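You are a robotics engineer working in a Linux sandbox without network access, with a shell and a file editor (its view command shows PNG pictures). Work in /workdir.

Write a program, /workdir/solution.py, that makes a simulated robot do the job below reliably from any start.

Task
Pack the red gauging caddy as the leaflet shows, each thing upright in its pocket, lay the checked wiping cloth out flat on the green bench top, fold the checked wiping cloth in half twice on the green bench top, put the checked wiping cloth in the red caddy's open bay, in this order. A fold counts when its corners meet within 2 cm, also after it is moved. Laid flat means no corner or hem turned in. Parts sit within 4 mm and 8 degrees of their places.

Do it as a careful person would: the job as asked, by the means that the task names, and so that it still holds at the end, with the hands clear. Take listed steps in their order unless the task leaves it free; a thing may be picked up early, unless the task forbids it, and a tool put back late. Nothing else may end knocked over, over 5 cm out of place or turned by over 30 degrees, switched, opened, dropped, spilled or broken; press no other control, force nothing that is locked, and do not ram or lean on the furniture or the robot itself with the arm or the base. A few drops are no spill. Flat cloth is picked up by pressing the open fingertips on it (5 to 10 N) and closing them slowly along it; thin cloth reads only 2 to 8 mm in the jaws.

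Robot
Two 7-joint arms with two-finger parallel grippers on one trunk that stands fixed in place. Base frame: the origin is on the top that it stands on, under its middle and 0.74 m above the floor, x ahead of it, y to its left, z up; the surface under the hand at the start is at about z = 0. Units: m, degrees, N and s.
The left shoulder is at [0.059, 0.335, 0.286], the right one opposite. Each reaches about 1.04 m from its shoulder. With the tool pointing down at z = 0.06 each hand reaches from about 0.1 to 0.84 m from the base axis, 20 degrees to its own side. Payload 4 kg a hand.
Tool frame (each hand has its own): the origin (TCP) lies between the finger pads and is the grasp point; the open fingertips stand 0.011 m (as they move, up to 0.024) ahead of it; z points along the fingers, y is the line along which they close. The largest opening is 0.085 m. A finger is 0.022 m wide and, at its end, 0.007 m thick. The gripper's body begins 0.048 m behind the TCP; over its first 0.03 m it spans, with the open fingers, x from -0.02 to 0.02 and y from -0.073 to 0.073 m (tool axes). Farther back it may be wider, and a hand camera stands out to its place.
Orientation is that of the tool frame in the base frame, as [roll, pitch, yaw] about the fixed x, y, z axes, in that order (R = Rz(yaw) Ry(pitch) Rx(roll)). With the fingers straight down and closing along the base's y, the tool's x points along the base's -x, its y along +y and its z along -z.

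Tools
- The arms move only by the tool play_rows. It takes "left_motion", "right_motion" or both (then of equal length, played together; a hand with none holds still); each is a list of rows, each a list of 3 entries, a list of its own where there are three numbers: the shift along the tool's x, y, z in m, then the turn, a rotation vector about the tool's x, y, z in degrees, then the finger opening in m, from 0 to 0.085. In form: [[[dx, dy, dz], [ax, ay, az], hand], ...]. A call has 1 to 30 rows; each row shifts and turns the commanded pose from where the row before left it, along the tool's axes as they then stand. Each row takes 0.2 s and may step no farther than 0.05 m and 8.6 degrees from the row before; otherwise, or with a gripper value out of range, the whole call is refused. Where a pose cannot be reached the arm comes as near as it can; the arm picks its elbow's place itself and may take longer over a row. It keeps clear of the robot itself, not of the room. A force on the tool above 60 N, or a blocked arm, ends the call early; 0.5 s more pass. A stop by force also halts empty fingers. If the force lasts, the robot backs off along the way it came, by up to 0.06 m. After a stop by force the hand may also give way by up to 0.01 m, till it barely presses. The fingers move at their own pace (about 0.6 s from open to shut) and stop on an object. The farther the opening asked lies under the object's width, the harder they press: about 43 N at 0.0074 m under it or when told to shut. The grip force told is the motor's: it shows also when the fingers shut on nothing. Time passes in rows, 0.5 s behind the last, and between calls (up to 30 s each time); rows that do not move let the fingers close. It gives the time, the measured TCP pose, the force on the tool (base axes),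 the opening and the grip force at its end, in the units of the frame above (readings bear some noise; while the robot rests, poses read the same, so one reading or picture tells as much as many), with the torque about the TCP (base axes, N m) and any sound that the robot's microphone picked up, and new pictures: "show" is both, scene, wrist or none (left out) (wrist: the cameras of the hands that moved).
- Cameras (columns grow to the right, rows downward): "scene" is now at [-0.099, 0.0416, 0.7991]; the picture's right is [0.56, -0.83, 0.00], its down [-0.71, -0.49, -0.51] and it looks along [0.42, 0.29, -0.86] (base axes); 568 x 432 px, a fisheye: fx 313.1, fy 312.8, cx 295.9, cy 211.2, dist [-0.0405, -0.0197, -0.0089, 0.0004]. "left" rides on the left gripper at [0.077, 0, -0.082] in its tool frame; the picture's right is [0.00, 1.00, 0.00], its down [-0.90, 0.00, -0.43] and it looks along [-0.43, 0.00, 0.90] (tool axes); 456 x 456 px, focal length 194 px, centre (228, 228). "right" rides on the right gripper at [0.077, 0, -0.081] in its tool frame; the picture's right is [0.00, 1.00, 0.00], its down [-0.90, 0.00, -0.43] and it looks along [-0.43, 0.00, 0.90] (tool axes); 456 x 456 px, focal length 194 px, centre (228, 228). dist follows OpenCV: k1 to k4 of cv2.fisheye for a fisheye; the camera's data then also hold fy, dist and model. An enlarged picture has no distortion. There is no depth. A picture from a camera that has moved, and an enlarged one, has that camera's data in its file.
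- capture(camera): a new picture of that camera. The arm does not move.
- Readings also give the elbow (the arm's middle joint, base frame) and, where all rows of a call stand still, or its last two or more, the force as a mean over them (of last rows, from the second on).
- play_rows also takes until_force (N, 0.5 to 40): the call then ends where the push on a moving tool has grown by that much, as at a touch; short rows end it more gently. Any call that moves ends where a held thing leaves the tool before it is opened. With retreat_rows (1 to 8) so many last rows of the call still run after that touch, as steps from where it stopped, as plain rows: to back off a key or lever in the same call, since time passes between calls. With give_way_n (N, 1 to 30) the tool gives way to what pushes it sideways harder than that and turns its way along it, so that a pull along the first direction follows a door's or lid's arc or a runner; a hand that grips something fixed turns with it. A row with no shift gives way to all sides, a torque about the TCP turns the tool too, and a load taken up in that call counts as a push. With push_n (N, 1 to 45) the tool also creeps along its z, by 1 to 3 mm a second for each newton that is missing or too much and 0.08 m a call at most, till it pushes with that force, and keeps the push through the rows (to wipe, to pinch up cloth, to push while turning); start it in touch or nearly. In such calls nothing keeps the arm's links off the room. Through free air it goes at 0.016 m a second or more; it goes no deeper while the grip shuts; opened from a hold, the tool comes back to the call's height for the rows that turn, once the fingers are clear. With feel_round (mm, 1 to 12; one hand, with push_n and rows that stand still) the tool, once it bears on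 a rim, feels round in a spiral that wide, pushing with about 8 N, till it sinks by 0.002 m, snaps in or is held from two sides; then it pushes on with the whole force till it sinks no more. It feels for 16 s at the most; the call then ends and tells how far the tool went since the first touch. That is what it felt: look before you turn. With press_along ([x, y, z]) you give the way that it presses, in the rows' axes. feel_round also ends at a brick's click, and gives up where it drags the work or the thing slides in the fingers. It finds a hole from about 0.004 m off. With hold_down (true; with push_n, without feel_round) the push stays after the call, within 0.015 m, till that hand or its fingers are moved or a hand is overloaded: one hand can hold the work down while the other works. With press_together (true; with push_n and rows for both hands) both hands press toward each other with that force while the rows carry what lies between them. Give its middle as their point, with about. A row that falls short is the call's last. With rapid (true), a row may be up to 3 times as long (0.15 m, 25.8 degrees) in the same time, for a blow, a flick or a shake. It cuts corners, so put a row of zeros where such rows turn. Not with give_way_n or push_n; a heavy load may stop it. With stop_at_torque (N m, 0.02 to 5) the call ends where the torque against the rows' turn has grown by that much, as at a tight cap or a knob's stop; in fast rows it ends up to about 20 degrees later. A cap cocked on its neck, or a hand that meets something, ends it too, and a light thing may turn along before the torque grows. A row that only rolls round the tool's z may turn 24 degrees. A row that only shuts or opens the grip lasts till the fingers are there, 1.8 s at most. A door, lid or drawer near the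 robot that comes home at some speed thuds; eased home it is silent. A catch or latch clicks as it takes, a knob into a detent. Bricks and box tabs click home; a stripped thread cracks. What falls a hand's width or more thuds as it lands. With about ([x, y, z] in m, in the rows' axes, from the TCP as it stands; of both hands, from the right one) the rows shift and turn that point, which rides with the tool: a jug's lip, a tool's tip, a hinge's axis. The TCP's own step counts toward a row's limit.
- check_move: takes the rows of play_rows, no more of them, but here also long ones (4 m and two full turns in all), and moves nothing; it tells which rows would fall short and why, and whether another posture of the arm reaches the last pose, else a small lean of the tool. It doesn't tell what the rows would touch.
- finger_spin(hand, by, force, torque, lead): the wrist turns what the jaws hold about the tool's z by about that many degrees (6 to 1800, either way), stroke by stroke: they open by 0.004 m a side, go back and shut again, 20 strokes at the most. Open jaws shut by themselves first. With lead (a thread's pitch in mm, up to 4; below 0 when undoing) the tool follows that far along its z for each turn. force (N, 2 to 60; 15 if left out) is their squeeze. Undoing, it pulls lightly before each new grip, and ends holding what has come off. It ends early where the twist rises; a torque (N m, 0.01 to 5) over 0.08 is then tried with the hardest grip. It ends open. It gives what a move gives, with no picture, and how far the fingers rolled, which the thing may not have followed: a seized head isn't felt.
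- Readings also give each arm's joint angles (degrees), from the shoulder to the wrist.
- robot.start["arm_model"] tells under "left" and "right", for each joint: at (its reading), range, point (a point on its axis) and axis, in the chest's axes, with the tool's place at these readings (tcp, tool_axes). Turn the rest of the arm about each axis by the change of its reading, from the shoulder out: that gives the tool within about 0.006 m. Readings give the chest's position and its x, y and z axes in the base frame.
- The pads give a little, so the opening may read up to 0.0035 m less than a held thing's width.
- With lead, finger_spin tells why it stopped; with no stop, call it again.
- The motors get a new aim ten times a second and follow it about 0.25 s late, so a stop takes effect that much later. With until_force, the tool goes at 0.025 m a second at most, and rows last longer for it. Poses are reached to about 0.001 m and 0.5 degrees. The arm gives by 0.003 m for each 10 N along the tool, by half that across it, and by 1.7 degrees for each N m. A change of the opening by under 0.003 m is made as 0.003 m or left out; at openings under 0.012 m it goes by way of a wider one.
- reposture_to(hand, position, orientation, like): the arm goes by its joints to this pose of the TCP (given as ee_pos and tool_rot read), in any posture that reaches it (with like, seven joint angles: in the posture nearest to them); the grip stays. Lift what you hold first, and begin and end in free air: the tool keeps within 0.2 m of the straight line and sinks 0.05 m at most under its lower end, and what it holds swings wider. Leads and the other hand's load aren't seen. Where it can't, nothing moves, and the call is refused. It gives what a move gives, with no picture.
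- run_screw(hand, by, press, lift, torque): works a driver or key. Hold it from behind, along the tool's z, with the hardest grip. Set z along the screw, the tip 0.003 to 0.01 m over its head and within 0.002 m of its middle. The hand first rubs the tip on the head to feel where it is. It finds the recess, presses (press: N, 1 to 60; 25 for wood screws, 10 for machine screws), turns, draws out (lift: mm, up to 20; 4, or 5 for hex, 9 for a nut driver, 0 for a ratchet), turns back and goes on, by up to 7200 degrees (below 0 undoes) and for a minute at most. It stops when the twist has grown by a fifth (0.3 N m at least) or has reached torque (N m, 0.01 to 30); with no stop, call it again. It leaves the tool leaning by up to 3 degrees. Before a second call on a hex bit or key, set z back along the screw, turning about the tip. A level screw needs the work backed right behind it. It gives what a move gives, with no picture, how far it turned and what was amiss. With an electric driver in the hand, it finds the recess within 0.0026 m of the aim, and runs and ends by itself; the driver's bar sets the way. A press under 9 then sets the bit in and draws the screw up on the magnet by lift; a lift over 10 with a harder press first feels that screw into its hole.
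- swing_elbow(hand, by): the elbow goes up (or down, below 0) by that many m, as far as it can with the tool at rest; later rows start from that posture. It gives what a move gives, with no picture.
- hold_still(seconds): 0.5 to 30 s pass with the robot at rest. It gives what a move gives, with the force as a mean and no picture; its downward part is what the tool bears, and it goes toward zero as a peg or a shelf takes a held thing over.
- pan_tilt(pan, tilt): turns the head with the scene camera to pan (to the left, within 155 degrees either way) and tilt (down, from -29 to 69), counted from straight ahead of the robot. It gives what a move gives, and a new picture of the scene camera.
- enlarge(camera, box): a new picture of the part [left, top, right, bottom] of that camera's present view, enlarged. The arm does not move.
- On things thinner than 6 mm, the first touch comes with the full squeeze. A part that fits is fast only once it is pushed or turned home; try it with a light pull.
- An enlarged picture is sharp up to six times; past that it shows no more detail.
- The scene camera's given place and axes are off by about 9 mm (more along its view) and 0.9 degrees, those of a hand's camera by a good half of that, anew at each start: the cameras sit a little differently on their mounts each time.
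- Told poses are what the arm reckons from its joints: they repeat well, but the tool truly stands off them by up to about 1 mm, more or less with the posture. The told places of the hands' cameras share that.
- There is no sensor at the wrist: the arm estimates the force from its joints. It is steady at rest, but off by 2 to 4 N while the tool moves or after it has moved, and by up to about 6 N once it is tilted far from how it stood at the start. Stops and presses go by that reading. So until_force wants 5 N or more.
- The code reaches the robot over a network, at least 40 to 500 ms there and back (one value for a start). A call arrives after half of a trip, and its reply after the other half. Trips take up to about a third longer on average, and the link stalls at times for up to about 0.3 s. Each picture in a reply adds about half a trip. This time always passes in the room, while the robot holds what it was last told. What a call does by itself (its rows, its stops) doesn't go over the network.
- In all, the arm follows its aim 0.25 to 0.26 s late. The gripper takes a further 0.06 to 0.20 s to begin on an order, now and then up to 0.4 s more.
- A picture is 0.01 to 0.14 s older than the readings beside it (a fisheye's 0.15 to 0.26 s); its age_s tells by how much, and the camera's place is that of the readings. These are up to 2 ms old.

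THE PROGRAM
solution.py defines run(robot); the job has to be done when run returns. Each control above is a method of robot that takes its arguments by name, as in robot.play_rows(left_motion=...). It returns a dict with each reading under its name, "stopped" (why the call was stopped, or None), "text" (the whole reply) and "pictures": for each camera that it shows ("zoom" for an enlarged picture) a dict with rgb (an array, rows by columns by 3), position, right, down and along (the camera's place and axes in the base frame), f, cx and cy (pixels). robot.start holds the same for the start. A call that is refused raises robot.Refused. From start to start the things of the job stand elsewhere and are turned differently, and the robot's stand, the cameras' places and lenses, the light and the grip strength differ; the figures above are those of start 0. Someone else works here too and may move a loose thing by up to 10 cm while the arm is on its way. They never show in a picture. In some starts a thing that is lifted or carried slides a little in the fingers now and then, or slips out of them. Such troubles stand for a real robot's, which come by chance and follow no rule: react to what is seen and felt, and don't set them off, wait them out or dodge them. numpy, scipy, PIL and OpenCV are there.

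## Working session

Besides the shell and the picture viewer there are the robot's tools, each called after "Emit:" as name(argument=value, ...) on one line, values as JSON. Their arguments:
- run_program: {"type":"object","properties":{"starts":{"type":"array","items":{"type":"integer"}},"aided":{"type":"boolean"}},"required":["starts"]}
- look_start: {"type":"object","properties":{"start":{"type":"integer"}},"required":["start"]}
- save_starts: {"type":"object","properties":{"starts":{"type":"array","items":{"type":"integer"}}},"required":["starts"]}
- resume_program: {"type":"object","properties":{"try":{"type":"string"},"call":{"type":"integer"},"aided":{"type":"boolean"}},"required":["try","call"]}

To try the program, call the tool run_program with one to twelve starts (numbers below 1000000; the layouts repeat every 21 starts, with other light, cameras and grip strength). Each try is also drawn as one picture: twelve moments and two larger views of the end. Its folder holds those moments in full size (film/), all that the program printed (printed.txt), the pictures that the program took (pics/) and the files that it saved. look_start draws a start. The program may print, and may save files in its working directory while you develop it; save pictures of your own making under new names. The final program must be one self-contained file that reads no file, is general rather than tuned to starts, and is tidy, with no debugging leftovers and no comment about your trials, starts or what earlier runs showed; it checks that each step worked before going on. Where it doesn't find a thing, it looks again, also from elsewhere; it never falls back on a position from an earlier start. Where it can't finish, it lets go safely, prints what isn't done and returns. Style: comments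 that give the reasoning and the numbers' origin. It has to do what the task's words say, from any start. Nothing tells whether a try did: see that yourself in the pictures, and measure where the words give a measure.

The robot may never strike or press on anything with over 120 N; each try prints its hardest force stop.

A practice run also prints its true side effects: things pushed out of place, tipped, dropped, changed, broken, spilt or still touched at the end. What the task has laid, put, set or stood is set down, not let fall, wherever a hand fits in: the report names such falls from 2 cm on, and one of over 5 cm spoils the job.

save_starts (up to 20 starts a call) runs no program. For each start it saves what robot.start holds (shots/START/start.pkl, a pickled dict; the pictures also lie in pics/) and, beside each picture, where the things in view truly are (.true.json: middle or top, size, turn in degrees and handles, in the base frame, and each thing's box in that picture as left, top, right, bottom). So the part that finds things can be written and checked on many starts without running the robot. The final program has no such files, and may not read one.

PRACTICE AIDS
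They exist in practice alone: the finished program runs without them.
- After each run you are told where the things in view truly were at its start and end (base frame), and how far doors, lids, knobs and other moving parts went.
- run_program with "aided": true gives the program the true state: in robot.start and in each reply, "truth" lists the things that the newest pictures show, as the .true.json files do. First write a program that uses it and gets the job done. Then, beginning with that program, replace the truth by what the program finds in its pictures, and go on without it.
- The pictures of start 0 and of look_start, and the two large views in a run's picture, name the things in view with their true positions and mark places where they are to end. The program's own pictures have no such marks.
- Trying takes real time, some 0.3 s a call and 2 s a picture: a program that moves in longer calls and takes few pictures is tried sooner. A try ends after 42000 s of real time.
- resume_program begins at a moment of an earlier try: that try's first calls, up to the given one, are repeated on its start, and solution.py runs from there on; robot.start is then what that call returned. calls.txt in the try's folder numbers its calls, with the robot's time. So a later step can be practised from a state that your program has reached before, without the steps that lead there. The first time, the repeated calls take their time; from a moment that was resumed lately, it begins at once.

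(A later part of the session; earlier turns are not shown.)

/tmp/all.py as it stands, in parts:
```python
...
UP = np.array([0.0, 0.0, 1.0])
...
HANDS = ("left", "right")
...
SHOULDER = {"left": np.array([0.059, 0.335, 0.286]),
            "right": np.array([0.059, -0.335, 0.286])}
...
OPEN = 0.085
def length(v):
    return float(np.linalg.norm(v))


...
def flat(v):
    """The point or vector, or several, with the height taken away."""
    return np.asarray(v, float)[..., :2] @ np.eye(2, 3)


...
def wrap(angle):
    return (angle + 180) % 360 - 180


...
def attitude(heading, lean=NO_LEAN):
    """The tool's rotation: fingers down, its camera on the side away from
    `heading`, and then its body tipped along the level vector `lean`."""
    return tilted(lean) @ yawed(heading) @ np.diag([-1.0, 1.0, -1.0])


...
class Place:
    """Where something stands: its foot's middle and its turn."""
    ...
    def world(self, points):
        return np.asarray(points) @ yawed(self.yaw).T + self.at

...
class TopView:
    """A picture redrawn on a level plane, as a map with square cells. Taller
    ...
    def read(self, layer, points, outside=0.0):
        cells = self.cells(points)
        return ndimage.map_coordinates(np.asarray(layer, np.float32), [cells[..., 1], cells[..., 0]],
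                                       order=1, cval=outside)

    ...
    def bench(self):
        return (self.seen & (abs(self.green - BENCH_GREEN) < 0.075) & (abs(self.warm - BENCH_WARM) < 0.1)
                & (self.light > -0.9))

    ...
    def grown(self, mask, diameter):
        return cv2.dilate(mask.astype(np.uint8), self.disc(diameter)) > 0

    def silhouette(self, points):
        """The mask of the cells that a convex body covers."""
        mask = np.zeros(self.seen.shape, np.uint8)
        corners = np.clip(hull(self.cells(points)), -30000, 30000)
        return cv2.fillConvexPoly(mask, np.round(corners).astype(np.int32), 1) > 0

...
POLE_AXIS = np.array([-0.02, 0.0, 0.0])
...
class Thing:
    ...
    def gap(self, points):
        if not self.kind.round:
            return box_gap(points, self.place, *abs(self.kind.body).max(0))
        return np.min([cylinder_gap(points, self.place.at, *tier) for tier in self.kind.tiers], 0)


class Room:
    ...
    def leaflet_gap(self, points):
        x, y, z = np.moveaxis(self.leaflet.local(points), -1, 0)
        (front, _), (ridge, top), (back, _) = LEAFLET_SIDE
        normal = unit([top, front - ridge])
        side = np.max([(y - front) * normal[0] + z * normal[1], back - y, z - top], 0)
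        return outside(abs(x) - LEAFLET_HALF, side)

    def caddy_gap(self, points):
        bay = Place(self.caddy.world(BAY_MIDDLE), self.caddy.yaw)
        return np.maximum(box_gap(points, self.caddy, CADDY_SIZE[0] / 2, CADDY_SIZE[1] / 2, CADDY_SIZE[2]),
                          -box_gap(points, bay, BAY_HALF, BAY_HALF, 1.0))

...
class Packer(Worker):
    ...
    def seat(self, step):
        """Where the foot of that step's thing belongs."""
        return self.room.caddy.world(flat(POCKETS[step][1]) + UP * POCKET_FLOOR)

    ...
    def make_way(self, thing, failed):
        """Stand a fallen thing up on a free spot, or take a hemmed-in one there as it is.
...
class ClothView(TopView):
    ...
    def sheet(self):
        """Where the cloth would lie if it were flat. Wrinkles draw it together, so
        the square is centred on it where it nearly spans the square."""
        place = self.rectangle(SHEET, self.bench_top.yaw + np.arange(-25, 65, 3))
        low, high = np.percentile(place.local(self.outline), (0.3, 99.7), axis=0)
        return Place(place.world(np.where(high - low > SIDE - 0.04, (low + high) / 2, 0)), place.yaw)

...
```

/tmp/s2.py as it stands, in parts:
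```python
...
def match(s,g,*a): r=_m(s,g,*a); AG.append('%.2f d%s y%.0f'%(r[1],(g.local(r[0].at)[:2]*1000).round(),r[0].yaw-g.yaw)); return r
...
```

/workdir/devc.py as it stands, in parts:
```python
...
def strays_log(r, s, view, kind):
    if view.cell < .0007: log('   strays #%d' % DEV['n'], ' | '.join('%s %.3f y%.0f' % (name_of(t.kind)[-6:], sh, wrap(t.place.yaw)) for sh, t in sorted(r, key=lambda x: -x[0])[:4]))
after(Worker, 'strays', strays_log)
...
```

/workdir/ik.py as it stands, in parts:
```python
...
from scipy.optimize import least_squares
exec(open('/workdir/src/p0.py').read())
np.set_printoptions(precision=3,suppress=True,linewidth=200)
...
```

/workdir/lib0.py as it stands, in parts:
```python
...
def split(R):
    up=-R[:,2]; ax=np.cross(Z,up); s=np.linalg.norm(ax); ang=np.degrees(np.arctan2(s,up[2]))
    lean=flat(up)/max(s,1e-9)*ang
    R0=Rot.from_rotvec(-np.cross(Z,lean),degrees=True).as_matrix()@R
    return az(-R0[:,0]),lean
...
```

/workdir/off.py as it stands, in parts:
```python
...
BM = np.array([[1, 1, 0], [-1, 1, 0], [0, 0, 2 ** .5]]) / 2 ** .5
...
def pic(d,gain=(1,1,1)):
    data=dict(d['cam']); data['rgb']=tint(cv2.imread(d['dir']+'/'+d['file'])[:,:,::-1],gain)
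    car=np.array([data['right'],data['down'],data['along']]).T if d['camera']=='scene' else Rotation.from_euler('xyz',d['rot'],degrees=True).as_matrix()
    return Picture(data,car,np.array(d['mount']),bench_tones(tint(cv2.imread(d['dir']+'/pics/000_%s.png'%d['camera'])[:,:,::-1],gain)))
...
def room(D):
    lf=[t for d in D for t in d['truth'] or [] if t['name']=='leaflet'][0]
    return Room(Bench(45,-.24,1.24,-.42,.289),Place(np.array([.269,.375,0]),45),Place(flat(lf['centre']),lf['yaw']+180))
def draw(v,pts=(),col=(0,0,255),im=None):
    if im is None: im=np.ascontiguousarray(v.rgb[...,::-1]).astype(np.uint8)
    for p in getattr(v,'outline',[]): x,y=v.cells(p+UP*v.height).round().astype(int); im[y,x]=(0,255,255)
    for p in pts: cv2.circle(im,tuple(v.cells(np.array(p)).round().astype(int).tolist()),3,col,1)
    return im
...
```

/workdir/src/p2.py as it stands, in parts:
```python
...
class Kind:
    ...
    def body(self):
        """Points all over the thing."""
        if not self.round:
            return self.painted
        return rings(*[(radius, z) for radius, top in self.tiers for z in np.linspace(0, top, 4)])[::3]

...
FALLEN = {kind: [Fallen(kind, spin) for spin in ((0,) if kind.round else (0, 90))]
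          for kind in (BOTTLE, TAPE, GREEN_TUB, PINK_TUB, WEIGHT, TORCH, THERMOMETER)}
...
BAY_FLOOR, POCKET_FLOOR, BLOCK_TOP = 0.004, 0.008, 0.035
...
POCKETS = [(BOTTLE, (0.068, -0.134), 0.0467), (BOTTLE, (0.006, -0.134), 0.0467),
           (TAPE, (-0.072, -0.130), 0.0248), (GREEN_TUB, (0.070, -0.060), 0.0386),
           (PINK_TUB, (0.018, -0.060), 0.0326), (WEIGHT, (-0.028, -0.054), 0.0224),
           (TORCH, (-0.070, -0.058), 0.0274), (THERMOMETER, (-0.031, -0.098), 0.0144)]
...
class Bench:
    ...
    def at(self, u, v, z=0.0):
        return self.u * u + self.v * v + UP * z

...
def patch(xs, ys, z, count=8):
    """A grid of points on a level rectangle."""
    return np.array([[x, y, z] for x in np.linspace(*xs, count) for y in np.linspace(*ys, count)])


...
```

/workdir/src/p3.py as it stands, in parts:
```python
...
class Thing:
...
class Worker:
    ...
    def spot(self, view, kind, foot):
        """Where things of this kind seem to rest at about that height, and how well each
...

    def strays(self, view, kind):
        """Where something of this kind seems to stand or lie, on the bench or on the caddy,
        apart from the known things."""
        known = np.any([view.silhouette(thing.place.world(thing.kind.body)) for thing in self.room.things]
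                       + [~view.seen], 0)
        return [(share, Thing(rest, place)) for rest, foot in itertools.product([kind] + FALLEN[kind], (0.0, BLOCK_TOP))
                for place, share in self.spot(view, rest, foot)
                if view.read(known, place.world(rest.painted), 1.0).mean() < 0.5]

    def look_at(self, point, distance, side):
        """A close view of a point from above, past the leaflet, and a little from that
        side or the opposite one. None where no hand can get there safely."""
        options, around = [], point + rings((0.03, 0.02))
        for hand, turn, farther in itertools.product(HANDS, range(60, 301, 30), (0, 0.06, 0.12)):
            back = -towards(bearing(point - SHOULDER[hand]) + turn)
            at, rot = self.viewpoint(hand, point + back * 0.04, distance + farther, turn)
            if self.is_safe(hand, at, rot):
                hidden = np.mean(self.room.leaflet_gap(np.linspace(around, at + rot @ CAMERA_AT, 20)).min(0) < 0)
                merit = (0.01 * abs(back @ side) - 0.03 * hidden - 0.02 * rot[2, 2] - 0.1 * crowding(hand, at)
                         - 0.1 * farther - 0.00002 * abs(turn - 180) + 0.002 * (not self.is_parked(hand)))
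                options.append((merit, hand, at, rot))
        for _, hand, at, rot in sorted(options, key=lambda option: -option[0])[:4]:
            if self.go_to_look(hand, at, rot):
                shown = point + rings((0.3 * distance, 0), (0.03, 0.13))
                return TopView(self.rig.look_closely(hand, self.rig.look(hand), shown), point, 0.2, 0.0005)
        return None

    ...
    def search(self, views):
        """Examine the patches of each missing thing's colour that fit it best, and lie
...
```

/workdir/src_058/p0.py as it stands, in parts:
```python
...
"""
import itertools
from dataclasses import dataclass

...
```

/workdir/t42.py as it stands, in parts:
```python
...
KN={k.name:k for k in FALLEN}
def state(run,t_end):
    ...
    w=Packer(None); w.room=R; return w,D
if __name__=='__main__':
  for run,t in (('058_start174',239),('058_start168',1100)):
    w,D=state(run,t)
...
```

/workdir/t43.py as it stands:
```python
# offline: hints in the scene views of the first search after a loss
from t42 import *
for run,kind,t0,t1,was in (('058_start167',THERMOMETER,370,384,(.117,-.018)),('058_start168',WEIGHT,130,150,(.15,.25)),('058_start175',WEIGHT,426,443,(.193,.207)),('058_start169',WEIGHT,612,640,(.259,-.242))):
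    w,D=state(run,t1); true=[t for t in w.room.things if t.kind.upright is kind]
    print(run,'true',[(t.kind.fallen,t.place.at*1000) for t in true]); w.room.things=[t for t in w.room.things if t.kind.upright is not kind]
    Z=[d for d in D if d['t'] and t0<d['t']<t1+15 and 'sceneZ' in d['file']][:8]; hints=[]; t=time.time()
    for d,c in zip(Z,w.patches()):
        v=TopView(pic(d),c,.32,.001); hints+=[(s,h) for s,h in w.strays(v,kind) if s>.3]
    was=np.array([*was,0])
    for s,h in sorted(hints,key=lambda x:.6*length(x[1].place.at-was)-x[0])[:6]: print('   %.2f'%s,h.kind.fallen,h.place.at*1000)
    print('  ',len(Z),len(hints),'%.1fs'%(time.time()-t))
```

```bash
cd /workdir && python - <<'E'
import re
p='src/p3.py'; s=open(p).read()
a=s.index('    def strays('); b=s.index('    def look_at(')
s=s[:a]+'''    def strays(self, view, kind):
        """Where something of this kind seems to stand or lie, on the bench or on the caddy.
        The known things are blanked out of the view first."""
        for thing in self.room.things:
            view.seen &= ~view.grown(view.silhouette(thing.place.world(thing.kind.body)), 0.006)
        return [(share, Thing(rest, place)) for rest, foot in itertools.product([kind] + FALLEN[kind], (0.0, BLOCK_TOP))
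                for place, share in self.spot(view, rest, foot)]

'''+s[b:]
open(p,'w').write(s)
E
python t43.py
cat > t44.py <<'E'
# regression: close views of examine
from t42 import *
for f in sorted(sum((glob.glob('runs/%s_*/log.txt'%b) for b in sys.argv[1:]),[])):
    run=f.split('/')[1]; L=open(f).read().split('\n')
    for i,l in enumerate(L):
        m=re.match(r'\s*([\d.]+) examine (.*?) (-?[\d.]+),(-?[\d.]+),0.0 True (.*?) \((-?[\d.]+),(-?[\d.]+),[\d.]+ y(-?[\d.]+)\)',l)
        if not m: continue
        n,old=[re.search(r'strays #(\d+) (.*)',x).groups() for x in L[:i] if 'strays #' in x][-1]
        kind=KN[m.group(2)]; p=np.array([float(m.group(6)),float(m.group(7)),0])/1000
        w,D=state(run,float(m.group(1))); d=[d for d in D if d['file'].startswith('p%03d_'%int(n))][0]
        mine=[t for t in w.room.things if t.kind.upright is kind]
        if mine: w.room.things.remove(min(mine,key=lambda t:length(t.place.at-p)))
        S=sorted(w.strays(TopView(pic(d),p,.2,.0005),kind),key=lambda x:-x[0])
        nm=lambda k:k.name[-6:]+('/F%d'%FALLEN[k.upright].index(k) if k.fallen else '')
        t=S[0][1] if S else None
        print(run[:3]+run[9:],m.group(5)[-9:],old[:15],'->',('%s %.2f d%.1f dy%.0f z%.0f'%(nm(t.kind),S[0][0],length(flat(t.place.at-p))*1000,wrap(t.place.yaw-float(m.group(8))),t.place.at[2]*1000)) if t else None,'| next %.2f'%S[1][0] if len(S)>1 else '')
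E
python t44.py 036 051 056 058
```

```text
058_start167 true [(False, array([222.,  48.,   0.]))]
   0.94 False [224.2  48.8   0. ]
   0.93 False [223.8  48.9   0. ]
   0.72 False [320.7 527.4   0. ]
   0.56 False [  5.  301.5   0. ]
   0.60 True [ 43.4 400.5   0. ]
   0.60 False [ 56.7 423.7   0. ]
   8 37 5.8s
058_start168 true [(False, array([174., 233.,   0.]))]
   0.89 False [175.3 234.6   0. ]
   0.88 False [175.  234.3   0. ]
   0.51 True [194.1 252.2   0. ]
   0.51 True [193.5 251.7   0. ]
   8 4 1.8s
058_start175 true [(True, array([307.1, 304.7,  35. ]))]
   0.90 True [307.6 304.   35. ]
   0.88 True [308.  304.2  35. ]
   0.68 False [276.4 285.7  35. ]
   0.60 True [297.9 297.4  35. ]
   0.58 False [283.4 288.1  35. ]
   0.58 False [285.6 289.   35. ]
   8 6 1.8s
058_start169 true [(True, array([-653.2, -588.7,    0. ]))]
   8 0 1.9s
036120 p tape/F0 ape/F0 1.090 y- -> p tape/F0 1.09 d0.0 dy0 z0 | next 0.73
036120 dip tape p tape 1.065 y1 -> p tape 1.07 d0.0 dy0 z0 | next 0.94
036120 paste tub te tub 0.987 y0 -> te tub 0.99 d0.0 dy0 z0 | next 0.81
036120 te tub/F0 tub/F0 0.969 y- -> te tub/F0 0.97 d0.0 dy0 z0 | next 0.49
036120 paste tub te tub 0.980 y0 -> te tub 0.98 d0.0 dy0 z0 | next 0.70
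051140 ip bottle bottle 0.979 y0 -> bottle 0.98 d0.0 dy0 z0 | next 0.49
051146 weight/F0 ght/F0 0.974 y- -> weight/F0 0.97 d0.2 dy-0 z0 | next 0.21
051146 ip weight weight 0.927 y0 -> weight 0.93 d0.0 dy0 z0 | next 0.61
051146 ip weight weight 0.926 y0 -> weight 0.93 d0.0 dy0 z0 | next 0.61
051147 paste tub te tub 0.986 y0 -> te tub 0.99 d0.0 dy0 z0 | next 0.81
056152 p tape/F0 ape/F0 1.091 y- -> p tape/F0 1.09 d0.1 dy-0 z0 | next 0.73
056152 p tape/F0 ape/F0 1.091 y- -> p tape/F0 1.09 d0.1 dy0 z0 | next 0.74
056152 dip tape p tape 1.081 y3 -> p tape 1.08 d0.1 dy-0 z0 | next 0.94
056154 paste tub te tub 0.988 y0 -> te tub 0.99 d0.0 dy0 z0 | next 0.84
056156 te tub/F0 tub/F0 0.974 y1 -> te tub/F0 0.97 d0.1 dy0 z0 | next 0.45
056156 paste tub te tub 0.956 y0 -> te tub 0.96 d0.1 dy0 z0 | next 0.69
058164 paste tub te tub 0.993 y0 -> te tub 0.99 d0.0 dy0 z0 | next 0.82
058164  torch/F0 rch/F0 0.976 y- ->  torch/F0 0.98 d0.0 dy0 z0 | next 0.30
058164  torch/F0 rch/F0 0.976 y- ->  torch/F0 0.98 d0.0 dy0 z0 | next 0.31
058164  torch/F0 rch/F0 0.973 y- ->  torch/F0 0.98 d0.0 dy0 z0 | next 0.33
058164 ety torch  torch 0.969 y0 ->  torch 0.97 d0.0 dy0 z0 | next 0.97
058164 ermometer ometer 0.928 y0 -> ometer 0.88 d4.0 dy0 z4 | next 0.13
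058165 bottle/F0 tle/F0 0.932 y- -> bottle/F0 0.94 d0.1 dy0 z0 | next 0.36
058165 bottle/F0 tle/F0 0.910 y- -> bottle/F0 0.92 d0.1 dy0 z0 | next 0.37
058165 ip bottle bottle 0.971 y0 -> bottle 0.97 d0.1 dy0 z0 | next 0.48
058165 p tape/F1 ape/F1 0.816 y1 -> p tape 0.55 d19.2 dy-162 z0 | next 0.54
058165 p tape/F0 ape/F0 1.091 y- -> p tape/F0 1.09 d0.0 dy0 z0 | next 0.74
058165 p tape/F0 ape/F0 1.089 y- -> p tape/F0 1.09 d0.0 dy0 z0 | next 0.74
058165 dip tape p tape 1.064 y- -> p tape 1.06 d0.0 dy0 z0 | next 0.94
058166 p tape/F0 ape/F0 1.087 y- -> p tape/F0 1.09 d0.1 dy0 z0 | next 0.76
058166 paste tub te tub 0.991 y0 -> te tub 0.99 d0.0 dy0 z0 | next 0.80
058166 dip tape p tape 1.069 y- -> p tape 1.06 d0.1 dy0 z0 | next 0.94
058166 te tub/F0 tub/F0 0.975 y- -> te tub/F0 0.97 d0.1 dy-0 z0 | next 0.47
058166 paste tub te tub 0.953 y0 -> te tub 0.96 d0.1 dy0 z0 | next 0.72
058167 te tub/F0 tub/F0 0.983 y- -> te tub/F0 0.98 d0.0 dy-0 z0 | next 0.61
058167 paste tub te tub 0.989 y0 -> te tub 0.99 d0.1 dy0 z0 | next 0.79
058168 p tape/F0 ape/F0 0.609 y- -> p tape/F0 1.09 d18.2 dy-26 z0 | next 0.82
058168 p tape/F0 ape/F0 0.608 y- -> p tape/F0 1.09 d17.8 dy-26 z0 | next 0.83
058168 p tape/F0 ape/F0 1.089 y1 -> p tape/F0 1.09 d0.0 dy0 z0 | next 0.84
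058168 weight/F0 ght/F0 0.797 y1 -> weight/F0 0.79 d0.3 dy-0 z0 | next 0.39
058168 p tape/F0 ape/F0 1.092 y3 -> p tape/F0 1.09 d0.0 dy-0 z0 | next 0.74
058168 dip tape p tape 1.068 y0 -> p tape 1.07 d0.0 dy0 z0 | next 0.95
058168 dip tape p tape 1.066 y0 -> p tape 1.07 d0.1 dy0 z0 | next 0.95
058168 weight/F0 ght/F0 0.813 y1 -> weight/F0 0.81 d0.1 dy-0 z0 | next 0.25
058169 bottle/F0 tle/F0 0.919 y8 -> bottle/F0 0.92 d0.0 dy0 z0 | next 0.38
058169 ip bottle bottle 0.971 y0 -> bottle 0.97 d0.1 dy0 z0 | next 0.49
058169 weight/F0 ght/F0 0.970 y- -> weight/F0 0.95 d0.2 dy0 z0 | next 0.22
058169 weight/F0 ght/F0 0.960 y1 -> weight/F0 0.96 d0.0 dy-0 z0 | next 0.21
058169 weight/F0 ght/F0 0.972 y1 -> weight/F0 0.97 d0.1 dy0 z0 | next 0.22
058169 ip weight weight 0.949 y0 -> weight 0.95 d0.0 dy0 z0 | next 0.57
058169 ety torch  torch 0.966 y0 ->  torch 0.97 d0.0 dy0 z0 | next 0.97
058170 p tape/F1 ape/F1 1.082 y1 -> p tape/F1 1.09 d0.0 dy-0 z0 | next 0.94
058170 paste tub te tub 0.989 y0 -> te tub 0.99 d0.0 dy0 z0 | next 0.79
058170 p tape/F0 ape/F0 1.088 y- -> p tape/F0 1.09 d0.0 dy-0 z0 | next 0.74
058170 p tape/F0 ape/F0 1.081 y1 -> p tape/F0 1.08 d0.0 dy-0 z0 | next 0.75
058170 dip tape p tape 1.080 y1 -> p tape 1.08 d0.1 dy-180 z0 | next 0.93
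058170 ety torch  torch 0.985 y0 ->  torch 0.99 d0.1 dy0 z0 | next 0.67
058170 ety torch  torch 0.983 y0 ->  torch 0.98 d0.0 dy0 z0 | next 0.66
058172 te tub/F0 tub/F0 0.984 y6 -> te tub/F0 0.98 d0.0 dy-0 z0 | next 0.45
058172 te tub/F0 tub/F0 0.981 y1 -> te tub/F0 0.98 d0.1 dy0 z0 | next 0.53
058172 paste tub te tub 0.979 y0 -> te tub 0.98 d0.0 dy0 z0 | next 0.68
058172 ometer/F0 ter/F0 0.890 y5 -> ometer/F0 0.89 d0.1 dy0 z0 | next 0.24
058172 ermometer ometer 0.879 y0 -> ometer 0.88 d0.0 dy0 z0 | next 0.26
058173 dip tape p tape 1.055 y9 -> p tape 1.05 d0.1 dy-0 z0 | next 0.94
058173 paste tub te tub 0.991 y0 -> te tub 0.99 d0.0 dy0 z0 | next 0.81
058174 ip bottle bottle 0.985 y0 -> bottle 0.98 d0.0 dy0 z0 | next 0.50
058174 te tub/F0 tub/F0 0.838 y1 -> te tub/F0 0.84 d0.1 dy0 z0 | next 0.42
058175 te tub/F0 tub/F0 0.977 y- -> te tub/F0 0.98 d0.1 dy0 z0 | next 0.45
058175 te tub/F0 tub/F0 0.972 y- -> te tub/F0 0.97 d0.0 dy0 z0 | next 0.47
058175 paste tub te tub 0.965 y0 -> te tub 0.97 d0.0 dy0 z0 | next 0.72
058176 bottle/F0 tle/F0 0.834 y1 -> bottle/F0 0.59 d0.4 dy2 z0 | next 0.23
058176 bottle/F0 tle/F0 0.908 y1 -> bottle/F0 0.91 d1.2 dy-2 z0 | next 0.37
058176 ip bottle bottle 0.971 y0 -> bottle 0.97 d0.1 dy0 z0 | next 0.49
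058176 paste tub te tub 0.991 y0 -> te tub 0.99 d0.0 dy0 z0 | next 0.81
```

```bash
cd /workdir && cat > t45.py <<'E'
from t42 import *
ims=[]
for run,pat,k in (('058_start165','True dip tape/F1',0),('058_start176','True dip bottle/F0',0)):
    L=open('runs/%s/log.txt'%run).read().split('\n'); i=[i for i,l in enumerate(L) if pat in l][k]; l=L[i]; print(l)
    m=re.match(r'\s*([\d.]+) examine (.*?) (-?[\d.]+),(-?[\d.]+),0.0 True (.*?) \((-?[\d.]+),(-?[\d.]+),[\d.]+ y(-?[\d.]+)\)',l)
    n=[re.search(r'strays #(\d+)',x).group(1) for x in L[:i] if 'strays #' in x][-1]; kind=KN[m.group(2)]; p=np.array([float(m.group(6)),float(m.group(7)),0])/1000
    w,D=state(run,float(m.group(1))); d=[d for d in D if d['file'].startswith('p%03d_'%int(n))][0]
    mine=[t for t in w.room.things if t.kind.upright is kind]; w.room.things.remove(min(mine,key=lambda t:length(t.place.at-p)))
    v=TopView(pic(d),p,.2,.0005); ims.append(draw(v)[200:600,200:600]); w.strays(v,kind); im=draw(v); im[~v.seen]//=3; ims.append(im[200:600,200:600])
sheet(ims,4,330)
E
python t45.py
```

```text
300.4 examine dip tape 237.6,167.9,0.0 True dip tape/F1 (236.9,166.8,0.0 y172.0) err -1.0,0.3,0.0 tilt 90 yaw -99.0
 99.5 examine dip bottle 203.6,92.5,0.0 True dip bottle/F0 (202.8,92.3,0.0 y138.0) err 0.3,0.2,0.0 tilt 90 yaw 50.0
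```

View /tmp/a.png

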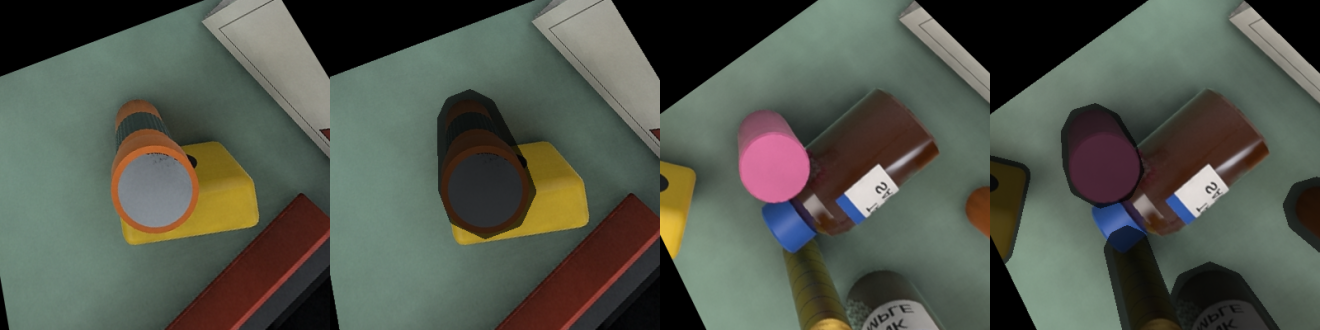

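```bash
cd /workdir && python - <<'E'
p='src/p3.py'; s=open(p).read()
a=s.index('    def strays('); b=s.index('    def look_at(')
s=s[:a]+'''    def strays(self, view, kind):
        """Where something of this kind seems to stand or lie, on the bench or on the caddy,
        apart from the known things. Those of much the same colour are blanked out first."""
        view, known = copy.copy(view), ~view.seen
        for thing in self.room.things:
            covered = view.silhouette(thing.place.world(thing.kind.body))
            known = known | covered
            if not kind.colour or thing.kind.colour and abs(wrap(thing.kind.colour[0] - kind.colour[0])) < 20:
                view.seen = view.seen & ~view.grown(covered, 0.006)
        return [(share, Thing(rest, place)) for rest, foot in itertools.product([kind] + FALLEN[kind], (0.0, BLOCK_TOP))
                for place, share in self.spot(view, rest, foot)
                if share > 0 and known[view.silhouette(place.world(rest.painted))].mean() < 0.6]

'''+s[b:]
open(p,'w').write(s)
p='src/p0.py'; s=open(p).read(); open(p,'w').write(s.replace('import itertools\n','import copy\nimport itertools\n'))
E
python t43.py; python t44.py 058 | awk '{split($0,a,"->"); print}' | grep -E "05816[458]|058176|058174"
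```

```text
058_start167 true [(False, array([222.,  48.,   0.]))]
   0.94 False [224.2  48.8   0. ]
   0.93 False [223.8  48.9   0. ]
   0.72 False [320.7 527.4   0. ]
   0.56 False [  5.  301.5   0. ]
   0.60 True [ 43.4 400.5   0. ]
   0.60 False [ 56.7 423.7   0. ]
   8 37 5.8s
058_start168 true [(False, array([174., 233.,   0.]))]
   0.89 False [175.3 234.6   0. ]
   0.88 False [175.  234.3   0. ]
   0.51 True [194.1 252.2   0. ]
   0.51 True [193.5 251.7   0. ]
   8 4 1.9s
058_start175 true [(True, array([307.1, 304.7,  35. ]))]
   0.90 True [307.6 304.   35. ]
   0.88 True [308.  304.2  35. ]
   0.69 False [276.4 285.7  35. ]
   0.60 True [297.9 297.4  35. ]
   0.58 False [283.4 288.1  35. ]
   0.58 False [285.6 289.   35. ]
   8 10 2.0s
058_start169 true [(True, array([-653.2, -588.7,    0. ]))]
   8 0 1.8s
058164 paste tub te tub 0.993 y0 -> te tub 0.99 d0.0 dy0 z0 | next 0.82
058164  torch/F0 rch/F0 0.976 y- ->  torch/F0 0.98 d0.0 dy0 z0 | next 0.30
058164  torch/F0 rch/F0 0.976 y- ->  torch/F0 0.98 d0.0 dy0 z0 | next 0.31
058164  torch/F0 rch/F0 0.973 y- ->  torch/F0 0.98 d0.0 dy0 z0 | next 0.33
058164 ety torch  torch 0.969 y0 ->  torch 0.97 d0.0 dy0 z0 | next 0.97
058164 ermometer ometer 0.928 y0 -> ometer 0.88 d4.0 dy0 z4 | next 0.13
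058165 bottle/F0 tle/F0 0.932 y- -> bottle/F0 0.94 d0.1 dy0 z0 | next 0.36
058165 bottle/F0 tle/F0 0.910 y- -> bottle/F0 0.92 d0.1 dy0 z0 | next 0.37
058165 ip bottle bottle 0.971 y0 -> bottle 0.97 d0.1 dy0 z0 | next 0.48
058165 p tape/F1 ape/F1 0.816 y1 -> p tape/F1 0.81 d0.0 dy-0 z0 | next 0.78
058165 p tape/F0 ape/F0 1.091 y- -> p tape/F0 1.09 d0.0 dy0 z0 | next 0.74
058165 p tape/F0 ape/F0 1.089 y- -> p tape/F0 1.09 d0.0 dy0 z0 | next 0.74
058165 dip tape p tape 1.064 y- -> p tape 1.06 d0.0 dy0 z0 | next 0.94
058168 p tape/F0 ape/F0 0.609 y- -> p tape/F0 1.09 d18.2 dy-26 z0 | next 0.82
058168 p tape/F0 ape/F0 0.608 y- -> p tape/F0 1.09 d17.8 dy-26 z0 | next 0.83
058168 p tape/F0 ape/F0 1.089 y1 -> p tape/F0 1.09 d0.0 dy0 z0 | next 0.84
058168 weight/F0 ght/F0 0.797 y1 -> weight/F0 0.79 d0.3 dy-0 z0 | next 0.39
058168 p tape/F0 ape/F0 1.092 y3 -> p tape/F0 1.09 d0.0 dy-0 z0 | next 0.74
058168 dip tape p tape 1.068 y0 -> p tape 1.07 d0.0 dy0 z0 | next 0.95
058168 dip tape p tape 1.066 y0 -> p tape 1.07 d0.1 dy0 z0 | next 0.95
058168 weight/F0 ght/F0 0.813 y1 -> weight/F0 0.81 d0.1 dy-0 z0 | next 0.25
058174 ip bottle bottle 0.985 y0 -> bottle 0.98 d0.0 dy0 z0 | next 0.50
058174 te tub/F0 tub/F0 0.838 y1 -> te tub/F0 0.84 d5.6 dy-180 z0 | next 0.42
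058176 bottle/F0 tle/F0 0.834 y1 -> bottle/F0 0.83 d0.0 dy0 z0 | next 0.32
058176 bottle/F0 tle/F0 0.908 y1 -> bottle/F0 0.91 d1.2 dy-2 z0 | next 0.37
058176 ip bottle bottle 0.971 y0 -> bottle 0.97 d0.1 dy0 z0 | next 0.49
058176 paste tub te tub 0.991 y0 -> te tub 0.99 d0.0 dy0 z0 | next 0.81
```

```bash
cd /workdir && cat fake2.py | head -70; cat fake.py | head -60
```

```text
# dry run of the recovery code on a kinematic fake with drawn things
import sys,os
os.makedirs('/tmp/fk',exist_ok=True); src=open('/workdir/solution.py').read(); f1=open('/workdir/fake.py').read(); os.chdir('/tmp/fk'); exec(src); exec(f1[f1.index('class Fake'):f1.index('f=Fake()')])
COL={BOTTLE:(50,100,200),TAPE:(225,185,30),GREEN_TUB:(50,160,90),PINK_TUB:(235,110,180),WEIGHT:(130,120,40),TORCH:(230,120,40),THERMOMETER:(235,235,235)}
class F2(Fake):
    held=None
    def play_rows(s,left_motion=None,right_motion=None,**k):
        for h,rows in(('left',left_motion),('right',right_motion)):
            for sh,tu,op in rows or []:
                assert length(sh)<=.05 and length(tu)<=8.6 and 0<=op<=.085,(sh,tu,op)
                p,R=s.P[h]; p,R=p+R@sh,R@Rotation.from_rotvec(tu,degrees=True).as_matrix(); s.P[h]=[p,R]; s.w[h]=op; s.t+=.2
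                if s.held and s.held[0]==h:
                    _,o,a,b,wd=s.held; o[1],o[2]=p+R@a,R@b
                    if op>wd+.002: s.held=None; print('released',o[0].name,mm(o[1]),'axis',o[2][:,2].round(2))
                    else: s.w[h]=wd
                else:
                    for o in s.things:
                        pts=(o[0].body@o[2].T+o[1]-p)@R; wd=np.ptp(pts[:,1]) if not o[0].round or abs(o[2][:,2]@R[:,1])>.5 else 2*o[0].tiers[0][0]
                        if length(o[1]+o[2][:,2]*o[0].height*.55-p)<.045 and op<wd-.004: s.held=(h,o,R.T@(o[1]-p),R.T@o[2],wd); s.w[h]=wd
        return s.reply()
    def shot(s,cam,box):
        k=456/(box[2]-box[0])
        if cam=='scene': e=np.array([-.1,.04,.8]); R=attitude(200,-towards(20)*0); ax=np.array([[0,1,0],[-.94,0,-.34],[-.34,0,.94]])@R.T
        else: p,R=s.P[cam]; e=p+R@CAMERA_AT; ax=np.array([[0,1,0],[-.9026,0,-.4305],[-.4305,0,.9026]])@R.T
        if cam=='scene': ax=np.array([towards(-70),-towards(20)*.94-UP*.34,towards(20)*.34-UP*.94])
        d=dict(position=e.tolist(),right=ax[0],down=ax[1],along=ax[2],f=194*k,cx=(228-box[0])*k,cy=(228-box[1])*k,rgb=np.zeros((456,456,3),np.uint8))
        P=Picture(d,np.eye(3),np.zeros(6)); im=np.zeros((456,456,3),np.uint8)+np.uint8([120,150,128])
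        for kind,o,R in s.things:
            for pts,c in ((rings((kind.tiers[0][0],0),(kind.tiers[0][0],kind.tiers[0][1])) if kind in (BOTTLE,THERMOMETER) else None,(70,50,40)),(kind.painted,COL[kind])):
                if pts is not None: cv2.fillConvexPoly(im,(hull(P.pixel(pts@R.T+o)).clip(-3000,3000)*16).round().astype(np.int32),c,cv2.LINE_AA,4)
        d['rgb']=im; return d
for kind,yaw in ((BOTTLE,30),(THERMOMETER,120),(TAPE,200),(TORCH,100)):
    f=F2(); k=FALLEN[kind][0]; pl=Place(np.array([.2,.05,0]),yaw); f.things=[[kind,pl.world(k.foot),yawed(yaw)@k.turn]]
    rig=DEV['rig']=Rig(Spy(f)); w=DEV['worker']=Job(rig)
    w.room=Room(Bench(45,-.24,1.24,-.42,.285),Place(np.array([.269,.375,0]),45),Place(np.array([.55,.12,0]),45))
    step=[p[0] for p in POCKETS].index(kind); w.room.things=[Thing(k,Place(w.seat(i),45),True) for i,(k,_,_) in enumerate(POCKETS) if i!=step]
    w.see_caddy=lambda *a:True; w.is_seated=lambda *a:True
    if kind is TORCH: drops({TORCH:'any'},0)
    try: w.pack_step(step)
    except Exception: log(traceback.format_exc())
print(open('log.txt').read())
# dry run of the cloth code on a kinematic fake with a drawn cloth
import sys,os
os.makedirs('/tmp/fk',exist_ok=True); src=open('/workdir/solution.py').read(); os.chdir('/tmp/fk'); exec(src)
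class Fake:
    class Refused(Exception): pass
    def __init__(s):
        s.P={'left':[np.array([.43,.55,.25]),attitude(230)],'right':[np.array([.3,-.15,.5]),attitude(217)]}; s.w={'left':.085,'right':.085}; s.t=0
        s.cloth=Place(np.array([.78,.09,0])@BM,68); s.size=SHEET; s.start=s.reply()
    def reply(s,**k):
        r={'t':s.t,'stopped':None}
        for h,(p,R) in s.P.items(): r.update({h+'_ee_pos':p.tolist(),h+'_tool_rot':Rotation.from_matrix(R).as_euler('xyz',degrees=True).tolist(),h+'_grip_width':max(s.w[h],.0025),h+'_ft_force':[0,0,0],h+'_joint angles':[0]*7})
        c=s.cloth.world(CORNERS*[*s.size,0]/2)
        r['truth']=[{'name':'cloth','own_corners':c.tolist(),'lies_open':1,'top_z':0}]; r.update(k); return r
    def play_rows(s,left_motion=None,right_motion=None,**k):
        for h,rows in(('left',left_motion),('right',right_motion)):
            if rows is None: continue
            assert 0<len(rows)<=30; json.dumps(rows); json.dumps(k)
            for sh,tu,op in rows:
                assert length(sh)<=.05 and length(tu)<=8.6 and 0<=op<=.085,(sh,tu,op)
                p,R=s.P[h]; q=p+R@sh; Q=R@Rotation.from_rotvec(tu,degrees=True).as_matrix()
                if k.get('push_n')==7:
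                    a=wrap(heading_and_lean(Q)[0]-heading_and_lean(R)[0])*(.65 if s.size==SHEET else .97); s.cloth=Place(flat(q)+yawed(a)@flat(s.cloth.at-p),s.cloth.yaw+a)
                if 'until_force' in k: q[2]=max(q[2],fingers_at(UP*.001,Q,op)[2])
                d=wrist_distance(h,q,Q); wt=wrist_turn(h,q,heading_and_lean(Q)[0])
                if not .25<d<.715 or not 15<wt<345: print('REACH',DEV.get('tag'),h,uvz(q),'%.3f'%d,'%.0f'%wt)
                s.P[h]=[q,Q]; s.w[h]=op
            s.t+=.2*len(rows)/(2 if left_motion and right_motion else 1)
        if left_motion and right_motion and left_motion[-1][2]>0:
            a,b=(flat(s.P[h][0]+s.P[h][1][:,2]*.024) for h in HANDS); y=bearing(a-b); s.cloth=Place((a+b)/2-towards(y+90)*.07,y); s.size=STRIP
        if left_motion and left_motion[0][2]==.038 and DEV['tag']=='fold_again': s.cloth=Place(s.cloth.world([-SIDE/4,0,0]),s.cloth.yaw); s.size=PACKET
        s.t+=.7; return s.reply()
    def reposture_to(s,hand,position,orientation,like): return s.reply()
    def check_move(s,**k): return {}
    def shot(s,cam,box):
        p,R=s.P[cam] if cam!='scene' else s.P['right']; k=456/(box[2]-box[0]); ax=np.array([[0,1,0],[-.9026,0,-.4305],[-.4305,0,.9026]])@R.T
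        d=dict(position=(p+R@CAMERA_AT).tolist(),right=ax[0],down=ax[1],along=ax[2],f=194*k,cx=(228-box[0])*k,cy=(228-box[1])*k,rgb=np.zeros((456,456,3),np.uint8))
        X=Picture(d,np.eye(3),np.zeros(6)).on_level(np.dstack(np.meshgrid(np.arange(456.),np.arange(456.))),0.002)
        im=np.where((X@BM[1]<.289)[...,None],[120,150,128],[150,150,150]).astype(float); l=s.cloth.local(X)
        wave=np.cos(2*np.pi*(l[...,:2]+STRIPE)/CHECK).sum(-1)[...,None]; m=(abs(l[...,:2])<np.array(s.size)/2).all(-1)
        im[m]=(np.array([170,178,195])-wave*[25,17,4])[m]; d['rgb']=im.astype(np.uint8); return d
    def capture(s,camera): return s.reply(pictures={camera:s.shot(camera,[0,0,456,456])})
    def enlarge(s,camera,box): return s.reply(pictures={'zoom':s.shot(camera,box)})
f=Fake(); rig=DEV['rig']=Rig(Spy(f)); w=DEV['worker']=Job(rig)
w.room=Room(Bench(45,-.24,1.24,-.42,.285),Place(np.array([.269,.375,0]),45),Place(np.array([.55,.12,0]),45))
w.room.things=[Thing(k,Place(w.seat(i),45),True) for i,(k,_,_) in enumerate(POCKETS)]
w.park('right')
DEV['tag']='spread'; h=f.cloth.world([-SIDE/2,-SIDE/2,0]); fl=Flap(h+towards(113)*.2,np.array([towards(-100),towards(170)]),h,np.array([towards(68),towards(158)]),towards(-67),True)
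w.turn_back(fl,0); w.plough(towards(245),[(h+towards(158)*k,.03) for k in (.05,.15,.25)]); w.turned=fl; w.brush_out(fl,0); w.brush_out(fl,1)
try:
    view,yaw=w.fold_once(w.spread()); w.stow(*w.fold_again(view,yaw)); w.is_stowed(); w.park('left')
finally: print(open('log.txt').read())
```

```bash
cd /workdir && cat > t46.py <<'E'
# offline: what make_way would do for things that lie awkwardly
from t42 import *
class Stub:
    def __init__(s): s.p={h:(flat(SHOULDER[h])+[.3,0,.4],attitude(180)) for h in HANDS}; s.asked={h:OPEN for h in HANDS}; s.log=[]
    def pose(s,h): return s.p[h]
    def move(s,h,way,**k): s.p[h]=(way[-1][0],s.p[h][1] if way[-1][1] is None else way[-1][1]); s.log.append((h,way[-1][0]))
    def is_at(s,*a): return True
    def can_follow(s,*a): return True
    def is_twisted(s,h): return False
    def rise(s,*a): pass
def prep(w):
    w.rig=Stub(); w.out=None; R=w.room
    def spots(near):
        g=patch((-.1,.6),(-.4,.5),0,19); g=g[(g@R.bench.v<.25)&(g@R.bench.v>-.38)]; fr=np.minimum(.09,np.min([t.gap(g+UP*.01) for t in R.things]+[R.caddy_gap(g+UP*.01),R.leaflet_gap(g+UP*.01),.289-g@R.bench.v],0))
        return sorted([(p,f-.1*length(p-near)) for p,f in zip(g,fr) if f>.04 and min(length(flat(p-b)) for b in (POLE_AXIS,*SHOULDER.values()))>.17],key=lambda s:-s[1])[:60]
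    w.free_spots=spots
    def rel(t,g,goal,spot): w.out='relocate %s%s %s w%.0f tilt%d sh%.0f'%(t.kind.name,'/F'*t.kind.fallen,g.hand,g.width*1000,g.tilt,g.shift*1000); return True
    w.relocate=rel
    def fa(t=None): a,b=w.rig.log[-3][1],w.rig.log[-2][1]; w.out='nudge %s from uv %s by %s'%(w.rig.log[-1][0],(a@BM.T*1000).round(),((b-a)@BM.T*1000).round())
    w.find_again=fa
def go(w,th):
    prep(w); t=time.time()
    try: w.make_way(th,[])
    except GiveUp as e: w.out='GIVEUP'
    return '%s (%.1fs)'%(w.out,time.time()-t)
if __name__=='__main__':
    for run,t in (('058_start174',239),('058_start168',1100),('058_start175',443)):
        w,D=state(run,t)
        for th in [t for t in w.room.things if t.kind.fallen]: print(run,th.kind.name,go(w,th))
    for kind in FALLEN:
        step=[p[0] for p in POCKETS].index(kind)
        for v in (-.05,.05,.16):
            w,D=state('058_start174',60); R=w.room; R.things=[Thing(k,Place(w.seat(i),45),True) for i,(k,_,_) in enumerate(POCKETS) if i<step]
            f=FALLEN[kind][0]; r=f.body[:,1].max()
            th=Thing(f,Place(np.array([.354-r,v,0])@BM,135+180*(v>.1))); R.things.append(th); print(kind.name,v,go(w,th))
E
python t46.py
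```

```text
058_start174 fuel paste tub relocate fuel paste tub/F left w58 tilt7 sh-3 (0.7s)
058_start168 dip weight relocate dip weight/F right w22 tilt-7 sh-37 (0.5s)
058_start175 dip weight relocate dip weight/F left w22 tilt0 sh0 (0.5s)
dip bottle -0.05 nudge left from uv [ 324. -120.   28.] by [-34.  49.   0.] (0.3s)
dip bottle 0.05 relocate dip bottle/F right w46 tilt0 sh19 (0.3s)
dip bottle 0.16 GIVEUP (0.3s)
dip tape -0.05 relocate dip tape/F left w64 tilt7 sh-3 (0.5s)
dip tape 0.05 relocate dip tape/F right w64 tilt0 sh-3 (0.5s)
dip tape 0.16 GIVEUP (0.5s)
water paste tub -0.05 relocate water paste tub/F left w52 tilt0 sh-3 (0.5s)
water paste tub 0.05 relocate water paste tub/F right w52 tilt0 sh-3 (0.5s)
water paste tub 0.16 GIVEUP (0.6s)
fuel paste tub -0.05 relocate fuel paste tub/F left w58 tilt0 sh-3 (0.5s)
fuel paste tub 0.05 relocate fuel paste tub/F right w58 tilt0 sh-3 (0.5s)
fuel paste tub 0.16 GIVEUP (0.6s)
dip weight -0.05 nudge left from uv [ 336. -116.   28.] by [-34.  49.   0.] (0.5s)
dip weight 0.05 relocate dip weight/F right w22 tilt0 sh18 (0.5s)
dip weight 0.16 relocate dip weight/F right w22 tilt-28 sh18 (0.5s)
safety torch -0.05 nudge left from uv [ 331. -121.   28.] by [-34.  49.   0.] (0.6s)
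safety torch 0.05 relocate safety torch/F right w27 tilt0 sh19 (0.5s)
safety torch 0.16 GIVEUP (0.5s)
cased thermometer -0.05 nudge left from uv [ 338. -143.   28.] by [-34.  49.   0.] (0.6s)
cased thermometer 0.05 relocate cased thermometer/F right w14 tilt0 sh27 (0.5s)
cased thermometer 0.16 GIVEUP (0.6s)
```

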